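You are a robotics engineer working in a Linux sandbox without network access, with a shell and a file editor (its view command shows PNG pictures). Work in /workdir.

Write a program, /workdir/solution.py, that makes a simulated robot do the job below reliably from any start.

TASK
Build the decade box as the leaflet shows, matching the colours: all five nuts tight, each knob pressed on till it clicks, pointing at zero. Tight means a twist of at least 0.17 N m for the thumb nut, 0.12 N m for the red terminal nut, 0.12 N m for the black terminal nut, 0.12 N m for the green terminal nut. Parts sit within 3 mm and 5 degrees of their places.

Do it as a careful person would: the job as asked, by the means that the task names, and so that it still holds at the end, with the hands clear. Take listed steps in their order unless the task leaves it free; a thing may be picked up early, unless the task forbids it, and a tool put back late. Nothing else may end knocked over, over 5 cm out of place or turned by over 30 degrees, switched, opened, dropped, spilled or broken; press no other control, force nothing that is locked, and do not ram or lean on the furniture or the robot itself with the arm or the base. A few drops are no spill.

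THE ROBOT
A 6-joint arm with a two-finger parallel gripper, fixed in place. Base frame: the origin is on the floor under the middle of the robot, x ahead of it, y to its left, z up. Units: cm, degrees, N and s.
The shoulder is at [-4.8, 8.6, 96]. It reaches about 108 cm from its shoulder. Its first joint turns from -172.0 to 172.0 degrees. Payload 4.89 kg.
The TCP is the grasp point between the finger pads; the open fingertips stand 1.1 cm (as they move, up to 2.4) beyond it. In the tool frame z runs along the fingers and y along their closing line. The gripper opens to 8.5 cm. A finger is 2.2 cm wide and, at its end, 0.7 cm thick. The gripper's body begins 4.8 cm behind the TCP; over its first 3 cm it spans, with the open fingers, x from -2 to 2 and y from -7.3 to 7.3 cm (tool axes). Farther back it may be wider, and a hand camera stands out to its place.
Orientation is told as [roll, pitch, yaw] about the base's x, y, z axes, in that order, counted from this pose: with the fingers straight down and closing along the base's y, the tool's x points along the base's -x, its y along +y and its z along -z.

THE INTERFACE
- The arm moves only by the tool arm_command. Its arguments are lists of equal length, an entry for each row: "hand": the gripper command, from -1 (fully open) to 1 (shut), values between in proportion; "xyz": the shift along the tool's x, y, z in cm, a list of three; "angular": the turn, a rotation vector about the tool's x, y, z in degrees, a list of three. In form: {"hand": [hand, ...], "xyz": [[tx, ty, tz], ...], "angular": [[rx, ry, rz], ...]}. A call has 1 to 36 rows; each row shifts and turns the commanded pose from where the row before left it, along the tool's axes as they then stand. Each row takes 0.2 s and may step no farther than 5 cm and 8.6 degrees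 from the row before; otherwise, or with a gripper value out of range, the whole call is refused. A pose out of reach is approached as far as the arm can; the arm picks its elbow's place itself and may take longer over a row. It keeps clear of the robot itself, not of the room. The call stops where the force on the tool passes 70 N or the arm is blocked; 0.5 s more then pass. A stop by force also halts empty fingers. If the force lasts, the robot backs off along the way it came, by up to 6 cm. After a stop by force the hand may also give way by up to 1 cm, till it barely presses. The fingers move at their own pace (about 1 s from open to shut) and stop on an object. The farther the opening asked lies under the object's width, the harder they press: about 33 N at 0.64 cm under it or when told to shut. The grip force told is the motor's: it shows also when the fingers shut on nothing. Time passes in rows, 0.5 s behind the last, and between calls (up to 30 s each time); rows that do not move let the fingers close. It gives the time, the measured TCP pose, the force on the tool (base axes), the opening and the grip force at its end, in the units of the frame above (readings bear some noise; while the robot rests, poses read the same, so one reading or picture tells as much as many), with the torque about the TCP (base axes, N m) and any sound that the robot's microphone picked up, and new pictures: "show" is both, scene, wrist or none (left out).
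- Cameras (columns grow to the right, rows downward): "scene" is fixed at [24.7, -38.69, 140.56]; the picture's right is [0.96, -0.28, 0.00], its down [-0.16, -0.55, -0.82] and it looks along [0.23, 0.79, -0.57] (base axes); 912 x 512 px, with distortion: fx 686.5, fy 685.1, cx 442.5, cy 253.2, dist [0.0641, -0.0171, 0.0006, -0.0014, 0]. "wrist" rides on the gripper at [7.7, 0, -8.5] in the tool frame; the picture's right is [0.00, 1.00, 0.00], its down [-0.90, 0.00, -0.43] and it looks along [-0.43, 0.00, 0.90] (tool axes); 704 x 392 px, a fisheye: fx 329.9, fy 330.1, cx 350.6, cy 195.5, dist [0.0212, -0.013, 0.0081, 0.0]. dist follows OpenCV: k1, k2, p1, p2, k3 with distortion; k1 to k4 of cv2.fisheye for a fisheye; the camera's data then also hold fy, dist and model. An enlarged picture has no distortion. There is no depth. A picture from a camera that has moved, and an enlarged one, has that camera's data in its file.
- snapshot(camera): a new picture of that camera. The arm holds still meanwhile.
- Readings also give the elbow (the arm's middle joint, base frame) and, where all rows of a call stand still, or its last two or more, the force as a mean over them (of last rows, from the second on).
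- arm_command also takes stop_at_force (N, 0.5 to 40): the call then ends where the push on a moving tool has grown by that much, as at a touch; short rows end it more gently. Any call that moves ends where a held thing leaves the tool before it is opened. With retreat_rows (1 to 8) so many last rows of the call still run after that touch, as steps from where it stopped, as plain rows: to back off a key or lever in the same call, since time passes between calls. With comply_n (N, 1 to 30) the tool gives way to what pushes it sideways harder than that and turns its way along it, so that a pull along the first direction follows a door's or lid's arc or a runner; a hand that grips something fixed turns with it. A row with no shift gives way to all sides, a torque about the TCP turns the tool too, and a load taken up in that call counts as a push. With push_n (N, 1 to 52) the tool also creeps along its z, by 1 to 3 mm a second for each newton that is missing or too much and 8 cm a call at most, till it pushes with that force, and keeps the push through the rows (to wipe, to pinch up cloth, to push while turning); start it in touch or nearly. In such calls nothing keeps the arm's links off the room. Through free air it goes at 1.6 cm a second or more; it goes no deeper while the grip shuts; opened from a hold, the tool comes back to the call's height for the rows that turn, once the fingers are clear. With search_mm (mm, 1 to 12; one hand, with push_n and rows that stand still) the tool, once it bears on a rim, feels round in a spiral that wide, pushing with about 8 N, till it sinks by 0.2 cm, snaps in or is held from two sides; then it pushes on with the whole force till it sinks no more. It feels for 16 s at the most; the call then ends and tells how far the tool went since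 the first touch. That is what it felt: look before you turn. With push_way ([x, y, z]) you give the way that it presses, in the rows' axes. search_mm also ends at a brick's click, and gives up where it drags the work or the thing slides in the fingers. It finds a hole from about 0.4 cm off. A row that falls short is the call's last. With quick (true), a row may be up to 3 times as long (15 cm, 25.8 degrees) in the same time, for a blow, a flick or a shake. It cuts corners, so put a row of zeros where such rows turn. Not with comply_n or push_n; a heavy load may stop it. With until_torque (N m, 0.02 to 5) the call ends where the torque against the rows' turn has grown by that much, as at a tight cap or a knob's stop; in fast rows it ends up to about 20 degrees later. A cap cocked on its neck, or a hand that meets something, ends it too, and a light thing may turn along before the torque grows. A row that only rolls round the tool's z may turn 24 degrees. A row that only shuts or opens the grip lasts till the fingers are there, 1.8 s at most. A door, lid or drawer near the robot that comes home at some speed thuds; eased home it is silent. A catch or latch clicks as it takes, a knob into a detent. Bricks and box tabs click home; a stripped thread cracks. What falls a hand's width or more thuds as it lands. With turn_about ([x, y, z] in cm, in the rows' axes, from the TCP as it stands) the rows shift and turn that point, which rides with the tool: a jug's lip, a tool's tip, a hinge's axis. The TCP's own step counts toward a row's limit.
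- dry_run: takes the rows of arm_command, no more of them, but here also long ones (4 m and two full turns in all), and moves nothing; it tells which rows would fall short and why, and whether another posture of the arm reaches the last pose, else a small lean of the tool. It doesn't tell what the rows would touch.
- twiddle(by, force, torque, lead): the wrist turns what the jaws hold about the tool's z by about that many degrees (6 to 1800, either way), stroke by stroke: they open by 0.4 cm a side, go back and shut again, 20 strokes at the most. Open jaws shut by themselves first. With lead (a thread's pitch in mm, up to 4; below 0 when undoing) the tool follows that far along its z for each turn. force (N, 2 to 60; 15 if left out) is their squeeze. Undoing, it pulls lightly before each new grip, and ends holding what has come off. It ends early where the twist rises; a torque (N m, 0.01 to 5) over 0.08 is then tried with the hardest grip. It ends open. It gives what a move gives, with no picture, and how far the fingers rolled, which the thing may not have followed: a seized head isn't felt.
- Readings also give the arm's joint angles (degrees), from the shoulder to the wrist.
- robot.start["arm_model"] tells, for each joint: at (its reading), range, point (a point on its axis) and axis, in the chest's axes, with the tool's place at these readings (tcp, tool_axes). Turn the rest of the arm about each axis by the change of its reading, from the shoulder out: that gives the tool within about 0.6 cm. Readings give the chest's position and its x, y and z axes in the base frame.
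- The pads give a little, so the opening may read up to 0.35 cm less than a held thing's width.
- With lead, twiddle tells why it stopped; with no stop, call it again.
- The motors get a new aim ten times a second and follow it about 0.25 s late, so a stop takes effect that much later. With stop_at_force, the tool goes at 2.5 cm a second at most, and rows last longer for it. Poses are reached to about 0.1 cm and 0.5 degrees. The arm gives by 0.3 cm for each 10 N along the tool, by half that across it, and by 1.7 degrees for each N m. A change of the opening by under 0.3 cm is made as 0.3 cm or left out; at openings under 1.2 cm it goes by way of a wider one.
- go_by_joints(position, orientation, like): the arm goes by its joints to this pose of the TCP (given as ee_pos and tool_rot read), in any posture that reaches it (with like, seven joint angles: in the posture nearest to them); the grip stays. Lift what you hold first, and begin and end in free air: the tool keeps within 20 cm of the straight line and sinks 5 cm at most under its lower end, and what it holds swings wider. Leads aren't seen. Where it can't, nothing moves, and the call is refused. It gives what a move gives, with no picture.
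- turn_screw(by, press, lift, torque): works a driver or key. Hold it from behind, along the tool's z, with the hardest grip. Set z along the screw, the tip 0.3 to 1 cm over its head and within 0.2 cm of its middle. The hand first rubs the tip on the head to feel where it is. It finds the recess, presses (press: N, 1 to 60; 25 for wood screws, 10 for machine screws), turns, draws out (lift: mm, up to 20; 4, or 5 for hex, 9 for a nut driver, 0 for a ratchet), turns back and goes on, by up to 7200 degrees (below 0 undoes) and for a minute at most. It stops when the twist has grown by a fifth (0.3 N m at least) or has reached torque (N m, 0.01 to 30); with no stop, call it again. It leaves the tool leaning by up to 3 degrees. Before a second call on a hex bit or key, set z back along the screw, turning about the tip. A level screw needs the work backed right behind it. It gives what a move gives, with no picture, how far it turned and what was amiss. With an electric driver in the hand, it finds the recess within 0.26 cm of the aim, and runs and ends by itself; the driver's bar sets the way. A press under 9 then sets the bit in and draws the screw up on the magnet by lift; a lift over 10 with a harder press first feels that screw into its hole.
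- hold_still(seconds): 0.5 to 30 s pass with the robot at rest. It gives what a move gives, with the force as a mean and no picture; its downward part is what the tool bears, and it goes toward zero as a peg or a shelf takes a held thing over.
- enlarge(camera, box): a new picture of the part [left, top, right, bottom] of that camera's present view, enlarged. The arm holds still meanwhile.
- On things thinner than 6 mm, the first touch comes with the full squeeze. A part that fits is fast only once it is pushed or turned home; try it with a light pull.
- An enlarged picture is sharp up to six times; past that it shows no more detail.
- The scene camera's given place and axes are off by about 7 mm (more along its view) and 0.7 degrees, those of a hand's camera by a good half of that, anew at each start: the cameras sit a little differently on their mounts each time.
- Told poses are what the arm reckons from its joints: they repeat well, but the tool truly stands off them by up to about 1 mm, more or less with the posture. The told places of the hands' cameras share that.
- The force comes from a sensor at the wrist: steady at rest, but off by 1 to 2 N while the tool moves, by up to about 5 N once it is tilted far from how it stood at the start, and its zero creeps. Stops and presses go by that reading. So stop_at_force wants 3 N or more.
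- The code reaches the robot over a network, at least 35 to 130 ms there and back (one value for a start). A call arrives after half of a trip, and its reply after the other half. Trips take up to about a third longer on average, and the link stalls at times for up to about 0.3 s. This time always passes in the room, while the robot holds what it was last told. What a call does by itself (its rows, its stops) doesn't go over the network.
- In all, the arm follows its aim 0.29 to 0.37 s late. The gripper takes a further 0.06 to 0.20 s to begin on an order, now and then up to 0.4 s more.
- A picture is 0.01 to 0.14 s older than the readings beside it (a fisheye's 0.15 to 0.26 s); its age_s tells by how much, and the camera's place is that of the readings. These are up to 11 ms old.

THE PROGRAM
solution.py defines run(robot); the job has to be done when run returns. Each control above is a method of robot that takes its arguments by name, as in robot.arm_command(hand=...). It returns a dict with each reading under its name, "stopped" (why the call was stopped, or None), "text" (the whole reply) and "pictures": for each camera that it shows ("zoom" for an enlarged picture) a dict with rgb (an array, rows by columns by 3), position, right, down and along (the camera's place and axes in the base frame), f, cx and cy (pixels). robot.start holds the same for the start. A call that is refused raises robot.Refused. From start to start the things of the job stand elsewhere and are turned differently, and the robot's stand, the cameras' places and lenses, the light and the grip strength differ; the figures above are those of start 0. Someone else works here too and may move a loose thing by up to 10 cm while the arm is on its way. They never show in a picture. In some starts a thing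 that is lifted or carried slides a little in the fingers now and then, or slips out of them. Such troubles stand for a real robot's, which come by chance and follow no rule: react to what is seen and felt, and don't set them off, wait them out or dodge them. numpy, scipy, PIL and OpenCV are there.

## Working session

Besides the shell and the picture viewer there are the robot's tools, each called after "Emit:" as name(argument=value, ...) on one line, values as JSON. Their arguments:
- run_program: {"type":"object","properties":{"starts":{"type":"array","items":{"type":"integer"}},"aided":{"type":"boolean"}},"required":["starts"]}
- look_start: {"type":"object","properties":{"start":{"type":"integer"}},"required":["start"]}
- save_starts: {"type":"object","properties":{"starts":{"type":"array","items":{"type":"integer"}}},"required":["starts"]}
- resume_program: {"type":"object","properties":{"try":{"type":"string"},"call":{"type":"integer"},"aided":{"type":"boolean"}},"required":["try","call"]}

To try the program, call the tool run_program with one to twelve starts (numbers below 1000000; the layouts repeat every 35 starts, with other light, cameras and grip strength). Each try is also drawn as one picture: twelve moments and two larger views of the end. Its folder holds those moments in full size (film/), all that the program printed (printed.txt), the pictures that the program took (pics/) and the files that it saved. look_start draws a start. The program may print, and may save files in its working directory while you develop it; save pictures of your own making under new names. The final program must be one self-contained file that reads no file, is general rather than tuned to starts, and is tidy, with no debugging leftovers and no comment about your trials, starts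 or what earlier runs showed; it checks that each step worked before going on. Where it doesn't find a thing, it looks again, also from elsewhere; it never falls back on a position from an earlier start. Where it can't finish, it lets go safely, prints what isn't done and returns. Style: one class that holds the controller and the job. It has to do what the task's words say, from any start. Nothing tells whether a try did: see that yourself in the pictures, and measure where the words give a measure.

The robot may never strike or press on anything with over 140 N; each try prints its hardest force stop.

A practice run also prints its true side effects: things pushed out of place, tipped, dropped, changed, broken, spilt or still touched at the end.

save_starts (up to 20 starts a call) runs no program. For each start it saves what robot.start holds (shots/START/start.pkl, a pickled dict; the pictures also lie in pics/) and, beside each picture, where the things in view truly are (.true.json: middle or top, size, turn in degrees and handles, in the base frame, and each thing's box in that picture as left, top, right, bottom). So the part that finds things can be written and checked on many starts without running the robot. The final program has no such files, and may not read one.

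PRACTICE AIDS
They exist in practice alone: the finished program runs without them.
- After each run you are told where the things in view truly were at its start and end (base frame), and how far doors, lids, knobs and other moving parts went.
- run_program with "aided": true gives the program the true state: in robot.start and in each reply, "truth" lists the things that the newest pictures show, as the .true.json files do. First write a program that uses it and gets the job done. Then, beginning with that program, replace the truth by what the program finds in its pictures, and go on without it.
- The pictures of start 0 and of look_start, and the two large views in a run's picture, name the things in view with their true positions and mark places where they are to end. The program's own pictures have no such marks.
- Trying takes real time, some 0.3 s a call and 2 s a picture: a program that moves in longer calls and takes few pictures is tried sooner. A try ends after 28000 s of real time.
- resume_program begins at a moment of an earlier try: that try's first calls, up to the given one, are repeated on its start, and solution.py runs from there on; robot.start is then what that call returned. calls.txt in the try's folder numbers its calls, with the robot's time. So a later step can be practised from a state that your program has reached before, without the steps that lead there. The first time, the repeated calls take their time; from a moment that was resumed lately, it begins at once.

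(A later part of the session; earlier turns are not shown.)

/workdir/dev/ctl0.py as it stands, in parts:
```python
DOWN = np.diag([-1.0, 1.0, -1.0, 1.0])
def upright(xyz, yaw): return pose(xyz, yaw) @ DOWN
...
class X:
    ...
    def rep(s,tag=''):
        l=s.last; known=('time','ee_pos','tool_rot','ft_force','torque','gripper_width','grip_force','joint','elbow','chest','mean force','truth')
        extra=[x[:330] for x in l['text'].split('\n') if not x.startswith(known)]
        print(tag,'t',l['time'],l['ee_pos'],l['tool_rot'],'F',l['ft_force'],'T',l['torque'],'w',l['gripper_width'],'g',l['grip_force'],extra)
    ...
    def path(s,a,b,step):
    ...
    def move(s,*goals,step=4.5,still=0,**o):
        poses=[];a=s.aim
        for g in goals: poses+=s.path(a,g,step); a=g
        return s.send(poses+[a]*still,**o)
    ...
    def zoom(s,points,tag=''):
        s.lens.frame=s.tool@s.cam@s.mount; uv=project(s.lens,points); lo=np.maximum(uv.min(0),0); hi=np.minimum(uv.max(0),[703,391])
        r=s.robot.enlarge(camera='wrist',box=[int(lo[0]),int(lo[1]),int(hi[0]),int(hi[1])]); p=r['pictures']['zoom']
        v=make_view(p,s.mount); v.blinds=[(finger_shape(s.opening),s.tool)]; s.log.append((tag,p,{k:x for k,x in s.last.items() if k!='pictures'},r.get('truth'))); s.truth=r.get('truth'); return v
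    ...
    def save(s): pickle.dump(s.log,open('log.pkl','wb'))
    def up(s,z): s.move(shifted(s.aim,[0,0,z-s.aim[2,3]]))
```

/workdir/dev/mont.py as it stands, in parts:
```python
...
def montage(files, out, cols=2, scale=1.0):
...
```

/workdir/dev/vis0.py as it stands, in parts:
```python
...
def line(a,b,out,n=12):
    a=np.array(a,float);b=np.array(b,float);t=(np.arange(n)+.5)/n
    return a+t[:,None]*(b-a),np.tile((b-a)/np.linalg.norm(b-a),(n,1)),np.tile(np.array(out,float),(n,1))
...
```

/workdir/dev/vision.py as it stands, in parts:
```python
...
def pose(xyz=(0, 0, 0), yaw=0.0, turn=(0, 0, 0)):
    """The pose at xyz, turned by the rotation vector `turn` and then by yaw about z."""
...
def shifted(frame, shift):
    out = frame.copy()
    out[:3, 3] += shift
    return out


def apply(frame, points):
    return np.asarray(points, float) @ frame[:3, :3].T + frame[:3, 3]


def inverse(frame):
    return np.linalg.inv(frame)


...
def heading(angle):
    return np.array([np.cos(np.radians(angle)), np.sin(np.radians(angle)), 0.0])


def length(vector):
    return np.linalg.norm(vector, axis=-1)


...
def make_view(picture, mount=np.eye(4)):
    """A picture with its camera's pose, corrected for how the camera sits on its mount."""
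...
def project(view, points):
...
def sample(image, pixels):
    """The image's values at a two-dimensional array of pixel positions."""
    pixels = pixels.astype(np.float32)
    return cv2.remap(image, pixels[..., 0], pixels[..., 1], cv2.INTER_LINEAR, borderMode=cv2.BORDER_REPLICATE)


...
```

```bash
cd /workdir
python3 - <<'EOF'
import pickle,json,numpy as np
np.set_printoptions(precision=1,suppress=True,linewidth=200)
for k in range(20):
    s=pickle.load(open(f'shots/{k}/start.pkl','rb')); T=json.load(open(f'shots/{k}/pics/000_scene.true.json'))
    T=T if isinstance(T,list) else T.get('things',T)
    c=[t for t in T if 'steel case' in t['name']]; p=[t for t in T if 'dial panel' in t['name']]
    sc=s['pictures']['scene']; o=np.array(sc['position']); a=np.array(sc['along']); hit=o+a*(74-o[2])/a[2]
    print(k,s['ee_pos'],s['tool_rot'],'chest',s['chest position'],'hit',hit[:2],'case',c and (c[0]['centre'],c[0]['yaw']),'panel',p and (p[0]['centre'],p[0]['yaw']))
EOF
cat dev/mont.py; python3 - <<'EOF'
import sys,cv2
sys.path.insert(0,'/workdir/dev')
from mont import montage
montage([cv2.imread(f'/workdir/shots/{k}/pics/000_wrist.png') for k in range(20)],'/workdir/view/m1.png',4,0.55)
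EOF
```

```text
0 [23.8, 43.8, 101.09] [0.0, 0.0, 0.0] chest [-0.0, 0.0, 96.01] hit [51.8 53.1] case ([64.7, 39.6, 77.3], -90.0) panel ([50.2, 40.1, 76.8], -92.0)
1 [55.9, 3.46, 104.3] [0.0, 0.1, 0.0] chest [-0.01, 0.02, 95.99] hit [73.7 31.9] case ([74.5, 36.2, 77.3], -90.0) panel ([53.4, 36.3, 76.8], -105.0)
2 [46.06, 25.81, 106.99] [0.1, 0.0, -0.2] chest [0.0, -0.0, 96.01] hit [66.1 47.2] case ([69.3, 37.5, 77.3], 102.0) panel ([53.7, 36.3, 76.8], -90.0)
3 [56.03, -0.39, 107.61] [0.0, 0.0, 0.0] chest [-0.01, 0.01, 96.01] hit [63.6 29.1] case ([65.6, 57.1, 77.3], 98.0) panel ([50.3, 54.7, 76.8], -86.0)
4 [49.74, 26.2, 99.99] [0.0, 0.0, 0.0] chest [-0.0, 0.02, 96.0] hit [67.  40.2] case ([68.5, 54.2, 77.3], -89.0) panel ([53.3, 50.5, 76.8], -92.0)
5 [33.96, 35.53, 109.21] [0.0, 0.0, 0.0] chest [-0.01, 0.0, 96.0] hit [60.6 65.3] case ([67.9, 51.4, 77.3], -81.0) panel ([52.6, 49.9, 76.8], -87.0)
6 [28.42, 55.59, 103.36] [0.0, 0.0, 0.0] chest [-0.0, 0.0, 95.99] hit [58.2 60. ] case ([65.4, 44.5, 77.3], -95.0) panel ([49.5, 51.4, 76.8], -88.0)
7 [48.08, -14.13, 102.49] [0.0, 0.0, 0.0] chest [0.02, -0.01, 96.01] hit [ 64.1 -25.4] case ([72.6, -25.8, 77.3], -133.0) panel ([63.4, -9.6, 76.8], -130.0)
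8 [17.85, 42.09, 99.67] [0.0, 0.0, 0.0] chest [0.01, -0.02, 96.02] hit [45.5 26.2] case ([56.4, 42.8, 77.3], -89.0) panel ([42.1, 42.8, 76.8], -89.0)
9 [48.14, -13.96, 106.77] [0.0, 0.0, 0.0] chest [0.0, -0.02, 96.0] hit [70.6 28.8] case ([67.7, 36.7, 77.3], -92.0) panel ([53.9, 39.9, 76.8], -90.0)
10 [28.09, 35.18, 105.85] [0.0, 0.1, 0.0] chest [-0.01, 0.01, 96.0] hit [81.  52.1] case ([79.5, 41.2, 77.3], -90.0) panel ([62.3, 41.5, 76.8], -85.0)
11 [14.24, 51.68, 106.29] [0.0, 0.0, 0.0] chest [0.01, -0.01, 96.02] hit [62.5 46.2] case ([64.1, 44.0, 77.3], -89.0) panel ([50.3, 49.0, 76.8], -85.0)
12 [28.49, 40.21, 103.66] [0.0, -0.1, 0.1] chest [0.01, 0.01, 96.01] hit [66.5 52.3] case ([64.1, 47.3, 77.3], -91.0) panel ([43.6, 48.5, 76.8], -85.0)
13 [19.47, 53.61, 99.37] [0.1, 0.0, 0.0] chest [0.0, 0.01, 96.0] hit [56.1 56. ] case ([58.1, 44.0, 77.3], -97.0) panel ([43.4, 46.4, 76.8], -88.0)
14 [59.44, 2.06, 106.17] [0.0, 0.0, 0.0] chest [0.01, 0.02, 96.0] hit [55.6 22.8] case ([63.9, 37.7, 77.3], -94.0) panel ([49.8, 39.6, 76.8], -87.0)
15 [54.11, -2.2, 99.01] [0.0, 0.0, 0.0] chest [0.0, 0.0, 95.99] hit [62.8 37.7] case ([67.6, 44.6, 77.3], 84.0) panel ([53.0, 46.2, 76.8], -90.0)
16 [36.75, 44.71, 101.71] [0.0, -0.1, 0.1] chest [-0.0, -0.02, 96.0] hit [74.8 59.7] case ([78.9, 42.5, 77.3], -91.0) panel ([63.0, 34.3, 76.8], -84.0)
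17 [25.4, 41.04, 107.87] [0.0, 0.0, 0.1] chest [0.0, 0.01, 96.01] hit [74.6 47.1] case ([68.9, 40.7, 77.3], -91.0) panel ([54.4, 45.9, 76.8], -98.0)
18 [14.18, 41.79, 108.95] [0.0, 0.0, 0.0] chest [0.02, -0.0, 95.99] hit [63.3 34.9] case ([62.6, 51.5, 77.3], -89.0) panel ([48.1, 46.9, 76.8], -87.0)
19 [32.19, 41.04, 107.03] [0.0, 0.0, 0.1] chest [0.01, -0.0, 96.01] hit [81.2 40.8] case ([76.9, 40.0, 77.3], -96.0) panel ([63.0, 41.2, 76.8], -90.0)
import cv2, numpy as np, sys
def montage(files, out, cols=2, scale=1.0):
    ims=[cv2.imread(f) if isinstance(f,str) else f for f in files]
    h=max(i.shape[0] for i in ims); w=max(i.shape[1] for i in ims)
    rows=(len(ims)+cols-1)//cols
    M=np.zeros((rows*h,cols*w,3),np.uint8)
    for k,i in enumerate(ims):
        r,c=divmod(k,cols); M[r*h:r*h+i.shape[0],c*w:c*w+i.shape[1]]=i
    if scale!=1: M=cv2.resize(M,None,fx=scale,fy=scale,interpolation=cv2.INTER_AREA)
    cv2.imwrite(out,M)
if __name__=='__main__':
    montage(sys.argv[4:],sys.argv[1],int(sys.argv[2]),float(sys.argv[3]))
```

View /workdir/view/m1.png

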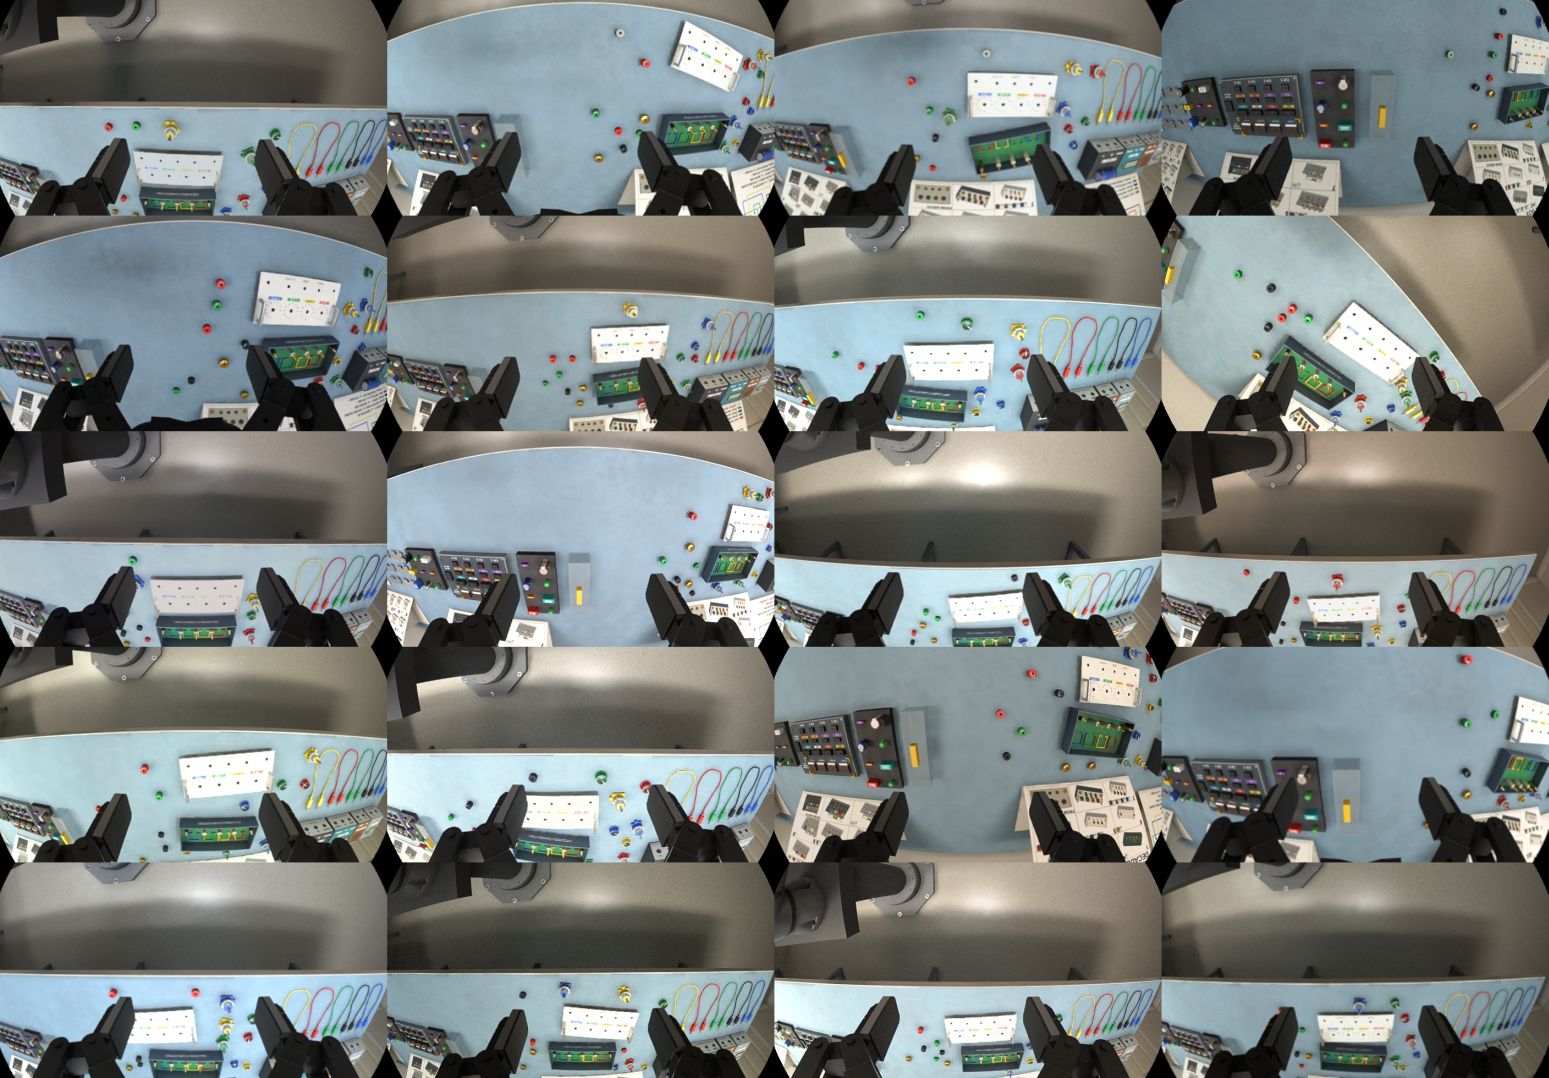

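```bash
cd /workdir; cat > dev/e12.py <<'EOF'
def run(robot):
    s=X(robot)
    try: go(s)
    finally: s.save()
def aimed(s,target,dist,yaw,tilt):
    T=pose((0,0,0),yaw)@pose(turn=[0,tilt,0])@DOWN
    C=T@s.cam; way=C[:3,2]*np.cos(np.radians(14))-C[:3,1]*np.sin(np.radians(14))
    return shifted(T,np.array(target)-dist*way-C[:3,3])
def go(s):
    import time; print('wall',time.time()); s.mount=np.eye(4)
    s.log.append(('start',s.robot.start['pictures']['wrist'],{k:x for k,x in s.last.items() if k!='pictures'},s.robot.start['truth']))
    def shot(tag): s.log.append((tag,s.last['pictures']['wrist'],{k:x for k,x in s.last.items() if k!='pictures'},s.last.get('truth')))
    T={t['name']:t for t in s.robot.start['truth']}
    sc=s.robot.start['pictures']['scene']; o=np.array(sc['position']); a=np.array(sc['along']); hit=o+a*(74-o[2])/a[2]
    def near(p,rmax):
        d=np.array([p[0]-6,p[1],0]); return np.array([6,0,p[2]])+d*min(1,rmax/length(d))
    b=np.degrees(np.arctan2(hit[1],hit[0]-6))
    s.up(106)
    s.move(upright(near(hit-12*heading(b)+[0,0,32],78),b),still=2,show='wrist'); shot('first')
    c=T['steel case']; p=T['dial panel']; panel=pose([*p['centre'][:2],75.4],p['yaw']); case=pose([*c['centre'][:2],74],c['yaw'])
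    out=p['yaw']+90+0.5*((c['yaw']-p['yaw']+90)%180-90); W=pose(case[:3,3],out)
    for x,y in ((-22,24),(0,24),(0,0),(0,-24),(-22,-24),(-22,0)):
        s.move(upright(near(apply(W,[x,y,30]),80),out),still=2,show='wrist'); shot('survey')
    corners=[[x,y,0.2] for x in(-12,0,12) for y in(-6.6,6.6)]
    s.zoom(apply(panel,corners),'cal')
    for dy,tilt,dist in ((-100,-15,27),(0,20,22),(100,-15,27)):
        g=aimed(s,panel[:3,3],dist,b+dy,tilt); s.move(g,still=3); s.rep('cal'); s.zoom(apply(panel,corners),'cal')
    print('wall',time.time())
EOF
cat dev/vision.py dev/ctl0.py dev/e12.py > solution.py
```

```text
(no output)
```

Emit:
run_program(starts=[1,2,3,4], aided=true)

```text
start 1: the program ran to its end; ended at 27 s after 15 calls; force stops 0; side effects: none; picture: runs/016_start1/film.png
truly, at the start (base frame, cm): steel case middle [74.5, 36.2, 77.3], turned -90.0 degrees; red switch deck middle [53.2, 52.8, 76.7], turned 30.0 degrees; yellow switch deck middle [49.2, 59.6, 76.7], turned -133.0 degrees; green switch deck middle [81.6, 53.2, 76.7], turned -118.0 degrees; blue switch deck middle [71.9, 53.5, 76.7], turned -92.0 degrees; dial panel middle [53.4, 36.3, 76.8], turned -105.0 degrees; red terminal collar middle [73.5, 13.4, 74.6], turned 129.0 degrees; black terminal collar middle [49.5, 12.0, 74.6], turned -9.0 degrees; green terminal collar middle [74.5, 19.3, 74.6], turned 178.0 degrees; thumb nut middle [69.8, 19.8, 74.8], turned -40.0 degrees; thumb nut middle [82.2, 8.7, 74.8], turned 92.0 degrees; red terminal nut middle [55.8, 18.0, 75.0], turned -53.0 degrees; black terminal nut middle [78.9, 15.3, 75.0], turned 57.0 degrees; green terminal nut middle [68.0, 7.3, 75.0], turned 6.0 degrees; red pointer knob middle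 [65.0, 56.8, 74.9], turned -80.0 degrees; yellow pointer knob middle [81.1, 59.7, 74.9], turned -167.0 degrees
truly, at the end (base frame, cm): steel case middle [74.5, 36.2, 77.3], turned -90.0 degrees; red switch deck middle [53.2, 52.8, 76.7], turned 30.0 degrees; yellow switch deck middle [49.2, 59.6, 76.7], turned -133.0 degrees; green switch deck middle [81.6, 53.2, 76.7], turned -118.0 degrees; blue switch deck middle [71.9, 53.5, 76.7], turned -92.0 degrees; dial panel middle [53.4, 36.3, 76.8], turned -105.0 degrees; red terminal collar middle [73.5, 13.4, 74.6], turned 129.0 degrees; black terminal collar middle [49.5, 12.0, 74.6], turned -9.0 degrees; green terminal collar middle [74.5, 19.3, 74.6], turned 178.0 degrees; thumb nut middle [69.8, 19.8, 74.8], turned -40.0 degrees; thumb nut middle [82.2, 8.7, 74.8], turned 92.0 degrees; red terminal nut middle [55.8, 18.0, 75.0], turned -53.0 degrees; black terminal nut middle [78.9, 15.3, 75.0], turned 57.0 degrees; green terminal nut middle [68.0, 7.3, 75.0], turned 6.0 degrees; red pointer knob middle [65.0, 56.8, 74.9], turned -80.0 degrees; yellow pointer knob middle [81.1, 59.7, 74.9], turned -167.0 degrees
wall 1798297824.0704114
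cal t 19.3 [52.82, 38.67, 93.38] [0.2, -15.0, -74.9] F [-0.9, 0.0, 1.0] T [0.04, -0.14, 0.04] w 8.5 g 0.1 []
cal t 23.3 [60.38, 39.55, 86.63] [-0.2, 20.1, 25.2] F [-0.6, 0.0, 0.3] T [-0.01, -0.11, -0.02] w 8.5 g 0.2 []
cal t 27.2 [54.86, 34.27, 93.41] [0.0, -15.0, 125.0] F [0.2, -0.4, -0.5] T [0.07, 0.05, 0.0] w 8.5 g 0.0 []
wall 1798297893.9561667

start 2: the program ran to its end; ended at 28 s after 15 calls; force stops 0; side effects: none; picture: runs/016_start2/film.png
truly, at the start (base frame, cm): steel case middle [69.3, 37.5, 77.3], turned 102.0 degrees; red switch deck middle [46.4, 59.8, 76.7], turned 100.0 degrees; yellow switch deck middle [45.9, 51.7, 76.7], turned -12.0 degrees; green switch deck middle [59.3, 20.7, 76.7], turned -74.0 degrees; blue switch deck middle [57.2, 51.5, 76.7], turned -105.0 degrees; dial panel middle [53.7, 36.3, 76.8], turned -90.0 degrees; red terminal collar middle [78.2, 14.4, 74.6], turned -112.0 degrees; black terminal collar middle [43.7, 29.4, 74.6], turned 143.0 degrees; green terminal collar middle [77.2, 54.0, 74.6], turned 51.0 degrees; thumb nut middle [80.6, 30.4, 74.8], turned -92.0 degrees; thumb nut middle [74.1, 9.7, 74.8], turned -160.0 degrees; red terminal nut middle [50.0, 11.9, 75.0], turned -103.0 degrees; black terminal nut middle [66.0, 16.6, 75.0], turned 106.0 degrees; green terminal nut middle [57.8, 15.7, 75.0], turned 156.0 degrees; red pointer knob middle [64.0, 55.1, 74.9], turned 22.0 degrees; yellow pointer knob middle [83.4, 52.0, 74.9], turned 104.0 degrees
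truly, at the end (base frame, cm): steel case middle [69.3, 37.5, 77.3], turned 102.0 degrees; red switch deck middle [46.4, 59.8, 76.7], turned 100.0 degrees; yellow switch deck middle [45.9, 51.7, 76.7], turned -12.0 degrees; green switch deck middle [59.3, 20.7, 76.7], turned -74.0 degrees; blue switch deck middle [57.2, 51.5, 76.7], turned -105.0 degrees; dial panel middle [53.7, 36.3, 76.8], turned -90.0 degrees; red terminal collar middle [78.2, 14.4, 74.6], turned -112.0 degrees; black terminal collar middle [43.7, 29.4, 74.6], turned 143.0 degrees; green terminal collar middle [77.2, 54.0, 74.6], turned 51.0 degrees; thumb nut middle [80.6, 30.4, 74.8], turned -92.0 degrees; thumb nut middle [74.1, 9.7, 74.8], turned -160.0 degrees; red terminal nut middle [50.0, 11.9, 75.0], turned -103.0 degrees; black terminal nut middle [66.0, 16.6, 75.0], turned 106.0 degrees; green terminal nut middle [57.8, 15.7, 75.0], turned 156.0 degrees; red pointer knob middle [64.0, 55.1, 74.9], turned 22.0 degrees; yellow pointer knob middle [83.4, 52.0, 74.9], turned 104.0 degrees
wall 1798297823.2272494
cal t 19.4 [52.59, 38.45, 93.4] [-0.1, -15.2, -61.9] F [-0.1, -0.1, 0.9] T [0.06, 0.02, 0.01] w 8.51 g 0.1 []
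cal t 23.5 [59.68, 40.95, 86.6] [0.2, 20.0, 38.3] F [-0.7, -0.2, 1.1] T [0.13, -0.09, 0.01] w 8.51 g 0.2 []
cal t 27.6 [55.56, 34.66, 93.41] [-0.1, -15.0, 138.3] F [-0.1, 0.8, -0.3] T [-0.08, 0.0, 0.0] w 8.51 g 0.1 []
wall 1798297896.288956

start 3: the program ran to its end; ended at 29 s after 15 calls; force stops 0; side effects: none; picture: runs/016_start3/film.png
truly, at the start (base frame, cm): steel case middle [65.6, 57.1, 77.3], turned 98.0 degrees; red switch deck middle [45.9, 79.3, 76.7], turned 66.0 degrees; yellow switch deck middle [38.1, 68.6, 76.7], turned -157.0 degrees; green switch deck middle [68.6, 79.8, 76.7], turned -2.0 degrees; blue switch deck middle [38.4, 57.9, 76.7], turned -48.0 degrees; dial panel middle [50.3, 54.7, 76.8], turned -86.0 degrees; red terminal collar middle [59.1, 37.9, 74.6], turned 138.0 degrees; black terminal collar middle [39.8, 39.6, 74.6], turned 27.0 degrees; green terminal collar middle [53.9, 23.1, 74.6], turned -75.0 degrees; thumb nut middle [63.7, 39.6, 74.8], turned -125.0 degrees; thumb nut middle [74.7, 36.5, 74.8], turned -176.0 degrees; red terminal nut middle [47.0, 38.3, 75.0], turned 113.0 degrees; black terminal nut middle [62.0, 32.8, 75.0], turned -28.0 degrees; green terminal nut middle [52.3, 37.0, 75.0], turned -27.0 degrees; red pointer knob middle [51.8, 75.2, 74.9], turned -169.0 degrees; yellow pointer knob middle [75.9, 67.9, 74.9], turned 54.0 degrees
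truly, at the end (base frame, cm): steel case middle [65.6, 57.1, 77.3], turned 98.0 degrees; red switch deck middle [45.9, 79.3, 76.7], turned 66.0 degrees; yellow switch deck middle [38.1, 68.6, 76.7], turned -157.0 degrees; green switch deck middle [68.6, 79.8, 76.7], turned -2.0 degrees; blue switch deck middle [38.4, 57.9, 76.7], turned -48.0 degrees; dial panel middle [50.3, 54.7, 76.8], turned -86.0 degrees; red terminal collar middle [59.1, 37.9, 74.6], turned 138.0 degrees; black terminal collar middle [39.8, 39.6, 74.6], turned 27.0 degrees; green terminal collar middle [53.9, 23.1, 74.6], turned -75.0 degrees; thumb nut middle [63.7, 39.6, 74.8], turned -125.0 degrees; thumb nut middle [74.7, 36.5, 74.8], turned -176.0 degrees; red terminal nut middle [47.0, 38.3, 75.0], turned 113.0 degrees; black terminal nut middle [62.0, 32.8, 75.0], turned -28.0 degrees; green terminal nut middle [52.3, 37.0, 75.0], turned -27.0 degrees; red pointer knob middle [51.8, 75.2, 74.9], turned -169.0 degrees; yellow pointer knob middle [75.9, 67.9, 74.9], turned 54.0 degrees
wall 1798297831.919886
cal t 20.6 [49.71, 57.04, 93.33] [0.1, -15.0, -73.2] F [-0.1, 0.2, 0.0] T [-0.04, 0.0, 0.01] w 8.51 g 0.0 []
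cal t 24.5 [57.07, 58.1, 86.55] [0.1, 19.8, 26.6] F [0.0, -0.8, 1.1] T [0.13, -0.04, -0.04] w 8.51 g 0.0 []
cal t 28.5 [51.82, 52.71, 93.39] [0.0, -15.1, 126.7] F [0.1, 0.0, 0.3] T [0.0, -0.01, 0.0] w 8.51 g 0.0 []
wall 1798297903.7399876

start 4: the program ran to its end; ended at 28 s after 15 calls; force stops 0; side effects: none; picture: runs/016_start4/film.png
truly, at the start (base frame, cm): steel case middle [68.5, 54.2, 77.3], turned -89.0 degrees; red switch deck middle [80.1, 67.4, 76.7], turned -168.0 degrees; yellow switch deck middle [54.6, 68.5, 76.7], turned -128.0 degrees; green switch deck middle [80.7, 75.5, 76.7], turned 18.0 degrees; blue switch deck middle [53.0, 75.3, 76.7], turned -57.0 degrees; dial panel middle [53.3, 50.5, 76.8], turned -92.0 degrees; red terminal collar middle [60.4, 29.5, 74.6], turned 79.0 degrees; black terminal collar middle [75.7, 26.1, 74.6], turned -30.0 degrees; green terminal collar middle [79.7, 21.8, 74.6], turned -64.0 degrees; thumb nut middle [81.7, 41.3, 74.8], turned -123.0 degrees; thumb nut middle [69.5, 34.0, 74.8], turned 36.0 degrees; red terminal nut middle [50.2, 31.8, 75.0], turned -161.0 degrees; black terminal nut middle [64.2, 38.6, 75.0], turned 55.0 degrees; green terminal nut middle [54.7, 31.3, 75.0], turned 163.0 degrees; red pointer knob middle [61.0, 74.4, 74.9], turned 81.0 degrees; yellow pointer knob middle [71.9, 71.1, 74.9], turned -134.0 degrees
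truly, at the end (base frame, cm): steel case middle [68.5, 54.2, 77.3], turned -89.0 degrees; red switch deck middle [80.1, 67.4, 76.7], turned -168.0 degrees; yellow switch deck middle [54.6, 68.5, 76.7], turned -128.0 degrees; green switch deck middle [80.7, 75.5, 76.7], turned 18.0 degrees; blue switch deck middle [53.0, 75.3, 76.7], turned -57.0 degrees; dial panel middle [53.3, 50.5, 76.8], turned -92.0 degrees; red terminal collar middle [60.4, 29.5, 74.6], turned 79.0 degrees; black terminal collar middle [75.7, 26.1, 74.6], turned -30.0 degrees; green terminal collar middle [79.7, 21.8, 74.6], turned -64.0 degrees; thumb nut middle [81.7, 41.3, 74.8], turned -123.0 degrees; thumb nut middle [69.5, 34.0, 74.8], turned 36.0 degrees; red terminal nut middle [50.2, 31.8, 75.0], turned -161.0 degrees; black terminal nut middle [64.2, 38.6, 75.0], turned 55.0 degrees; green terminal nut middle [54.7, 31.3, 75.0], turned 163.0 degrees; red pointer knob middle [61.0, 74.4, 74.9], turned 81.0 degrees; yellow pointer knob middle [71.9, 71.1, 74.9], turned -134.0 degrees
wall 1798297830.3645706
cal t 19.7 [52.34, 52.76, 93.38] [0.1, -15.1, -66.7] F [0.0, -1.4, 0.7] T [0.21, 0.03, 0.01] w 8.52 g 0.0 []
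cal t 23.7 [59.59, 54.72, 86.59] [0.1, 20.1, 33.4] F [0.2, 0.2, 0.4] T [0.0, 0.02, 0.03] w 8.52 g 0.0 []
cal t 27.7 [54.88, 48.69, 93.41] [0.0, -15.2, 133.2] F [-0.6, 1.1, -0.8] T [-0.13, -0.08, 0.03] w 8.52 g 0.0 []
wall 1798297904.463145
```

```bash
cd /workdir; ls runs; grep wall runs/01[6-9]*/printed.txt; cat runs/016*/printed.txt
```

```text
001_start0
003_start0
004_start0
005_start0
006_start0
007_start0
008_start0
009_start0
010_start0
011_start0
012_start0
013_start0
014_start0
015_start0
016_start1
016_start2
016_start3
016_start4
runs/016_start1/printed.txt:wall 1798297824.0704114
runs/016_start1/printed.txt:wall 1798297893.9561667
runs/016_start2/printed.txt:wall 1798297823.2272494
runs/016_start2/printed.txt:wall 1798297896.288956
runs/016_start3/printed.txt:wall 1798297831.919886
runs/016_start3/printed.txt:wall 1798297903.7399876
runs/016_start4/printed.txt:wall 1798297830.3645706
runs/016_start4/printed.txt:wall 1798297904.463145
wall 1798297824.0704114
cal t 19.3 [52.82, 38.67, 93.38] [0.2, -15.0, -74.9] F [-0.9, 0.0, 1.0] T [0.04, -0.14, 0.04] w 8.5 g 0.1 []
cal t 23.3 [60.38, 39.55, 86.63] [-0.2, 20.1, 25.2] F [-0.6, 0.0, 0.3] T [-0.01, -0.11, -0.02] w 8.5 g 0.2 []
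cal t 27.2 [54.86, 34.27, 93.41] [0.0, -15.0, 125.0] F [0.2, -0.4, -0.5] T [0.07, 0.05, 0.0] w 8.5 g 0.0 []
wall 1798297893.9561667
wall 1798297823.2272494
cal t 19.4 [52.59, 38.45, 93.4] [-0.1, -15.2, -61.9] F [-0.1, -0.1, 0.9] T [0.06, 0.02, 0.01] w 8.51 g 0.1 []
cal t 23.5 [59.68, 40.95, 86.6] [0.2, 20.0, 38.3] F [-0.7, -0.2, 1.1] T [0.13, -0.09, 0.01] w 8.51 g 0.2 []
cal t 27.6 [55.56, 34.66, 93.41] [-0.1, -15.0, 138.3] F [-0.1, 0.8, -0.3] T [-0.08, 0.0, 0.0] w 8.51 g 0.1 []
wall 1798297896.288956
wall 1798297831.919886
cal t 20.6 [49.71, 57.04, 93.33] [0.1, -15.0, -73.2] F [-0.1, 0.2, 0.0] T [-0.04, 0.0, 0.01] w 8.51 g 0.0 []
cal t 24.5 [57.07, 58.1, 86.55] [0.1, 19.8, 26.6] F [0.0, -0.8, 1.1] T [0.13, -0.04, -0.04] w 8.51 g 0.0 []
cal t 28.5 [51.82, 52.71, 93.39] [0.0, -15.1, 126.7] F [0.1, 0.0, 0.3] T [0.0, -0.01, 0.0] w 8.51 g 0.0 []
wall 1798297903.7399876
wall 1798297830.3645706
cal t 19.7 [52.34, 52.76, 93.38] [0.1, -15.1, -66.7] F [0.0, -1.4, 0.7] T [0.21, 0.03, 0.01] w 8.52 g 0.0 []
cal t 23.7 [59.59, 54.72, 86.59] [0.1, 20.1, 33.4] F [0.2, 0.2, 0.4] T [0.0, 0.02, 0.03] w 8.52 g 0.0 []
cal t 27.7 [54.88, 48.69, 93.41] [0.0, -15.2, 133.2] F [-0.6, 1.1, -0.8] T [-0.13, -0.08, 0.03] w 8.52 g 0.0 []
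wall 1798297904.463145
```

```bash
cd /workdir
python3 - <<'EOF'
import sys,cv2,pickle
sys.path.insert(0,'/workdir/dev')
from mont import montage
L=pickle.load(open('runs/016_start4/log.pkl','rb'))
montage([x[1]['rgb'][...,::-1] for x in L[:8]],'/workdir/view/m1.png',2,1.0)
EOF
```

```text
(no output)
```

View /workdir/view/m1.png

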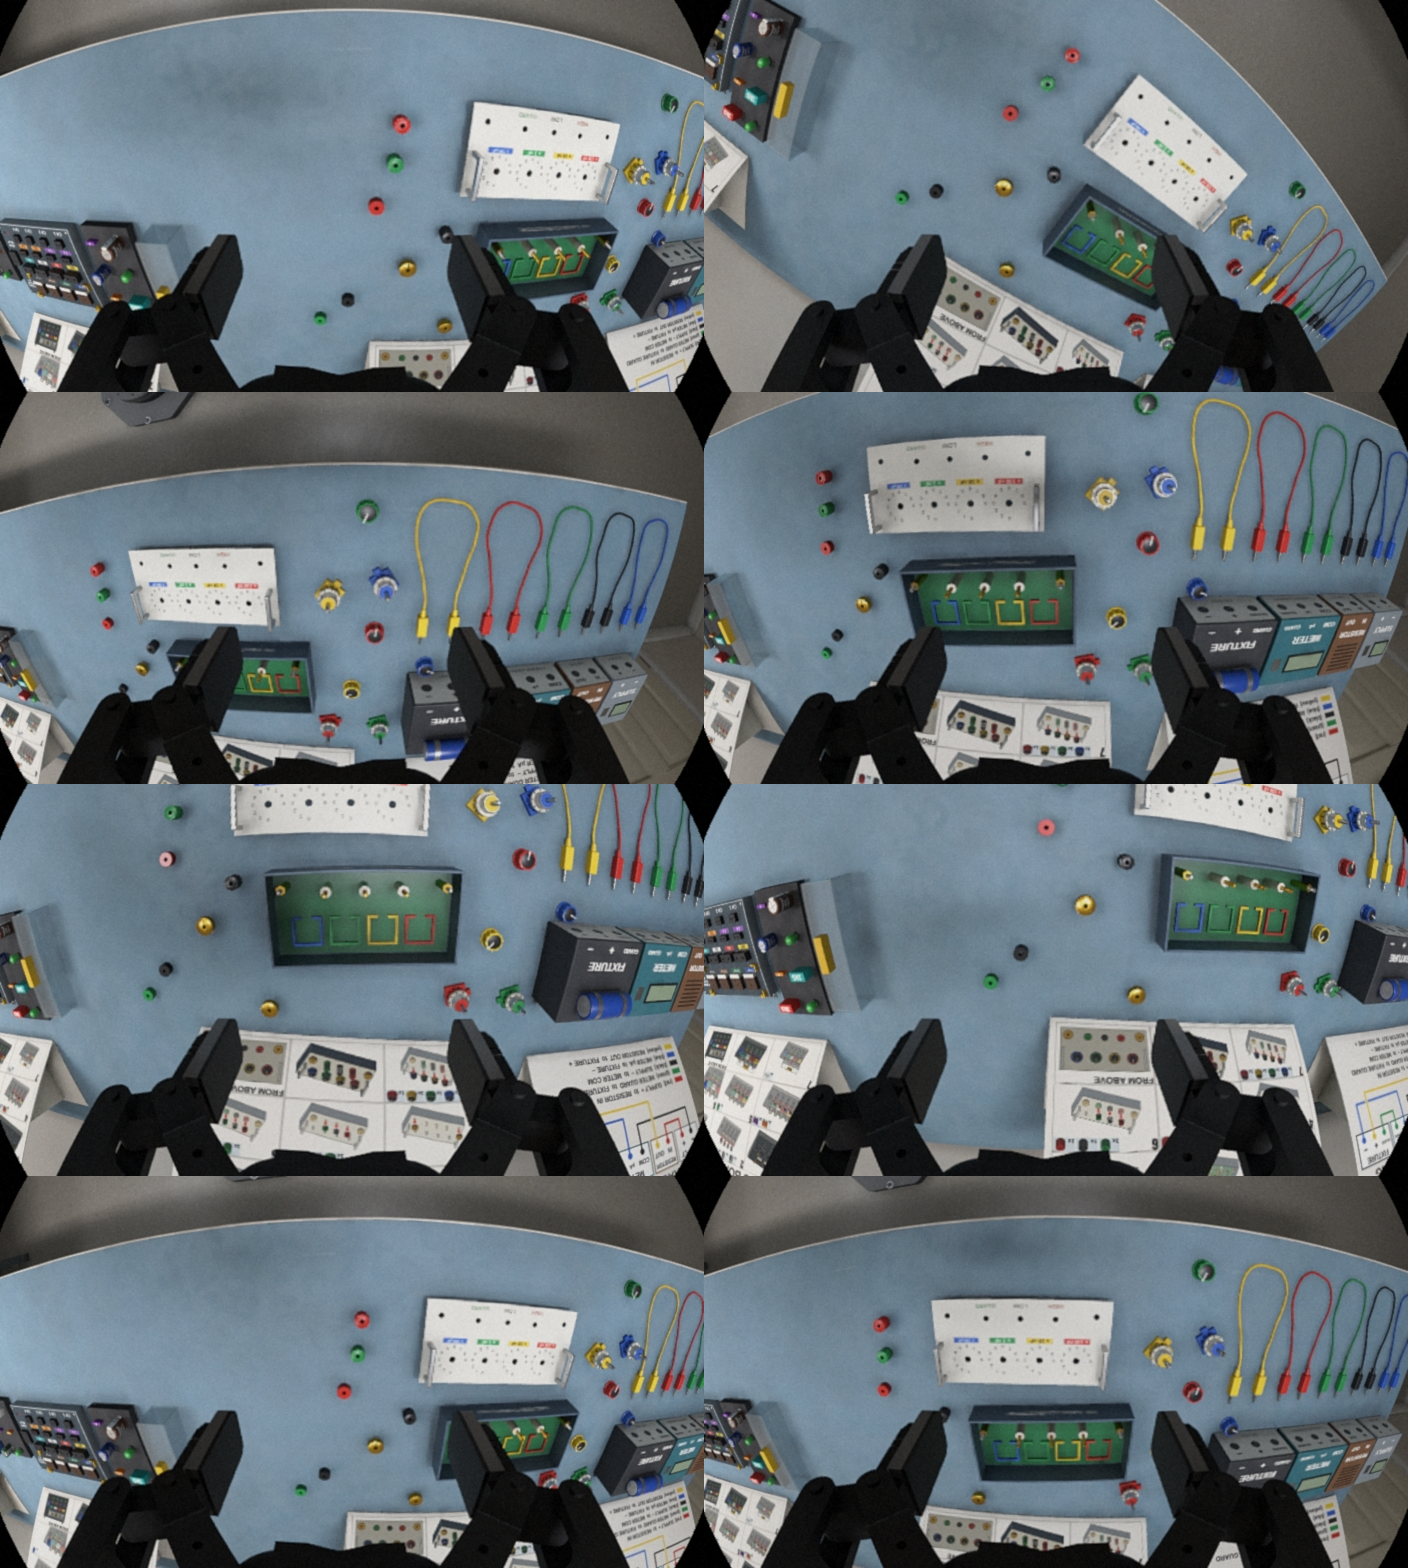

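```bash
cd /workdir; python3 - <<'EOF'
import sys,cv2,pickle,numpy as np
sys.path.insert(0,'/workdir/dev')
from vision import *
L=pickle.load(open('runs/007_start0/log.pkl','rb'))
out=[]
for tag,p,r,t in L[:2]:
    v=make_view(p); R=np.eye(4); R[:3,:3]=Rotation.from_euler('xyz',r['tool_rot'],degrees=True).as_matrix(); T=shifted(R@np.diag([-1.,1,-1,1]),r['ee_pos'])
    print(r['tool_rot'],r['gripper_width'],apply(inverse(T),v.frame[:3,3]))
    loc=apply(inverse(T),v.frame[:3,3]); ax=1 if abs(loc[0])>abs(loc[1]) else 0
    u,w=np.meshgrid(np.arange(-11,11,0.03),np.arange(-20,4,0.03)); P=np.zeros(u.shape+(3,)); P[...,ax]=u; P[...,2]=w
    im=sample(p['rgb'],project(v,apply(T,P))); im=(255*(im/255.)**0.55).astype(np.uint8)[...,::-1].copy()
    for k in range(-10,11,2): cv2.line(im,(int((k+11)/.03),0),(int((k+11)/.03),799),(0,255,255) if k==0 else (0,160,0),1)
    for k in range(-20,4,2): cv2.line(im,(0,int((k+20)/.03)),(733,int((k+20)/.03)),(0,255,255) if k==0 else (0,160,0),1)
    out.append(im)
cv2.imwrite('view/m1.png',np.hstack(out))
EOF
```

```text
[0.0, -0.2, 14.9] 8.5 [ 35.79307389 -56.32674701 -48.64523751]
[0.0, -0.2, 104.9] 8.5 [ 56.14737374  35.96008807 -48.71628771]
```

View /workdir/view/m1.png

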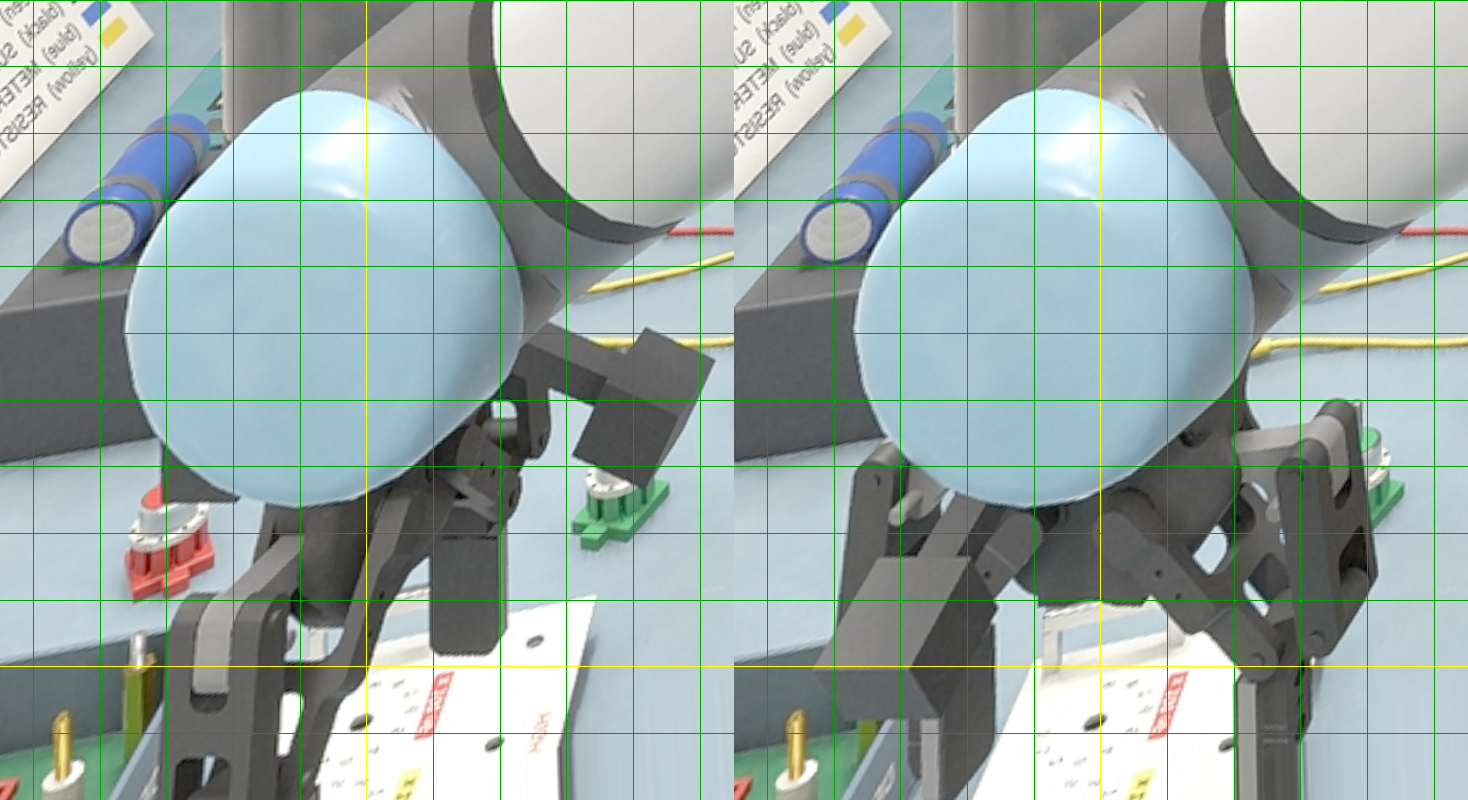

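```bash
cd /workdir; python3 - <<'EOF'
import sys,cv2,pickle,numpy as np
sys.path.insert(0,'/workdir/dev')
from vision import *
L=pickle.load(open('runs/013_start0/log.pkl','rb'))
he=[-0.009,0.087,0.581,0.276,0.089,-0.511]; M=pose(he[:3],turn=he[3:])
out=[]
for i in (2,7):
    tag,p,r,t=L[i]
    v=make_view(p,M); R=np.eye(4); R[:3,:3]=Rotation.from_euler('xyz',r['tool_rot'],degrees=True).as_matrix(); T=shifted(R@np.diag([-1.,1,-1,1]),r['ee_pos'])
    print(r['gripper_width'])
    u,w=np.meshgrid(np.arange(-1,7,0.0125),np.arange(-6,3,0.0125)); P=np.zeros(u.shape+(3,)); P[...,1]=u; P[...,2]=w; P[...,0]=1.1
    im=sample(p['rgb'],project(v,apply(T,P))); im=(255*(im/255.)**0.5).astype(np.uint8)[...,::-1].copy()
    for k in range(-1,7): cv2.line(im,(int((k+1)*80),0),(int((k+1)*80),799),(0,255,255) if k==0 else (0,160,0),1)
    for k in range(-6,3): cv2.line(im,(0,int((k+6)*80)),(733,int((k+6)*80)),(0,255,255) if k==0 else (0,160,0),1)
    out.append(im)
cv2.imwrite('view/m1.png',np.hstack(out))
EOF
```

```text
1.87
2.5
```

View /workdir/view/m1.png

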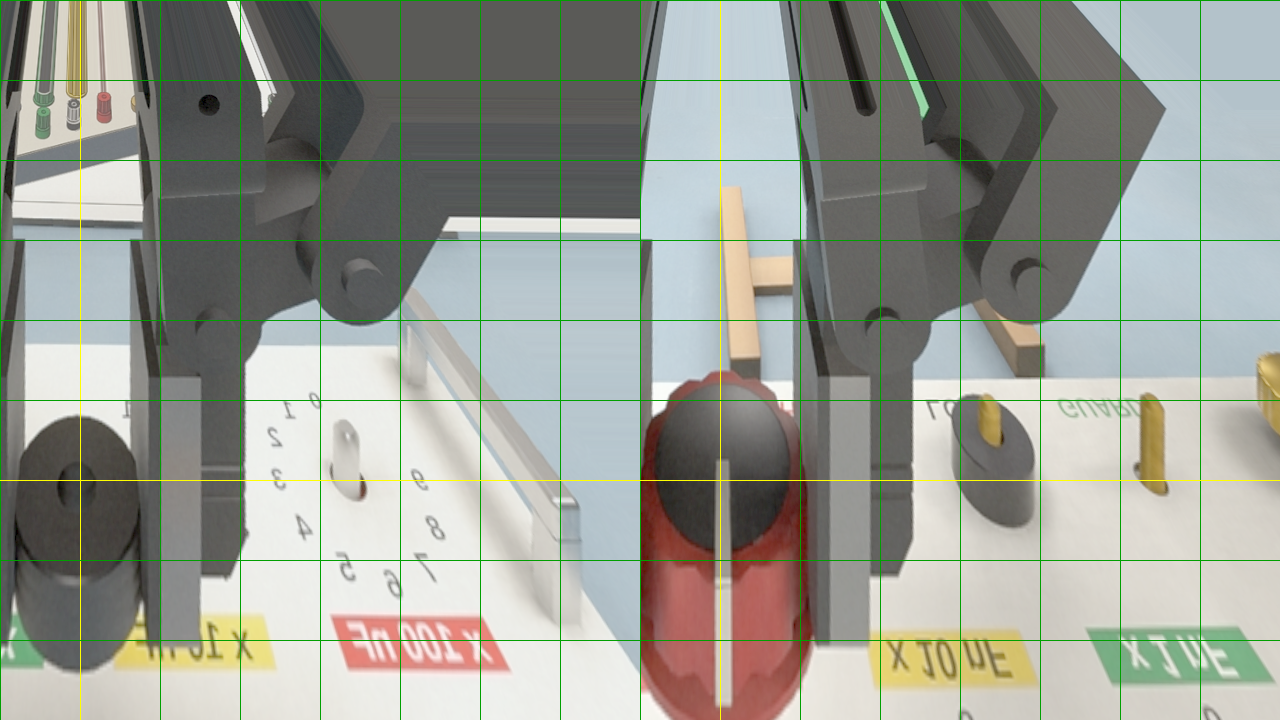

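```bash
cd /workdir
mkdir -p src; python3 - <<'EOF'
s=open('dev/vision.py').read()
a,rest=s.split('# ---------------------------------------------------------------- models of the things')
b,c=rest.split('# ---------------------------------------------------------------- pictures')
open('src/a_geometry.py','w').write(a)
open('src/b_models.py','w').write('# ---------------------------------------------------------------- models of the things'+b)
open('src/c_pictures.py','w').write('# ---------------------------------------------------------------- pictures'+c+'\n\n')
EOF
cat > dev/build.sh <<'EOF'
#!/bin/sh
cd /workdir; cat src/[a-z]_*.py > ${1:-dev/lib.py}
EOF
chmod +x dev/build.sh
cat > dev/lab.py <<'EOF'
import sys,cv2,pickle,numpy as np
sys.path.insert(0,'/workdir/dev')
from mont import montage
def classify(rgb):
    rgb=cv2.GaussianBlur(rgb.astype(np.float32),(0,0),0.6)+4
    r,g,b=np.moveaxis(rgb,2,0)
    bluish=(b>1.12*r)&(b<1.9*r)&(g>1.03*r)&(g>60)
    rel=rgb/np.median(rgb[bluish],axis=0)
    r,g,b=np.moveaxis(rel*(105,130,148),2,0); top=np.maximum(np.maximum(r,g),b); low=np.minimum(np.minimum(r,g),b)
    lr,lg,lb=np.moveaxis(np.log(rel),2,0)
    bench=(np.hypot(lr-lg,lb-lg)<0.11)&(lg>-0.55)&(lg<0.35)
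    rules=[bench,(r>1.35*np.maximum(g,b)+4)&(g-b<0.35*(r-b)),(np.minimum(r,g)>1.4*b+5)&(r>0.95*g),g>1.15*np.maximum(r,b)+4,(b>1.35*g+5)&(b>1.8*r),top<80,low>150]
    return np.select(rules,range(7),7),np.median(rgb[bluish],axis=0)
pal=np.array([(148,130,105),(0,0,255),(0,220,255),(0,200,0),(255,0,0),(0,0,0),(255,255,255),(200,0,200)],np.uint8)
ims=[]
for k,i in ((1,3),(2,4),(3,3),(4,4)):
    L=pickle.load(open(f'runs/016_start{k}/log.pkl','rb')); rgb=L[i][1]['rgb']; lab,m=classify(rgb); print(m); ims+=[rgb[...,::-1],pal[lab]]
montage(ims,'view/m1.png',2,1.0)
EOF
python3 dev/lab.py
```

```text
[141.6181  165.32306 175.83743]
[121.19806 141.77895 150.722  ]
[113.31716 134.88881 141.88457]
[110.31819 131.55443 145.7034 ]
```

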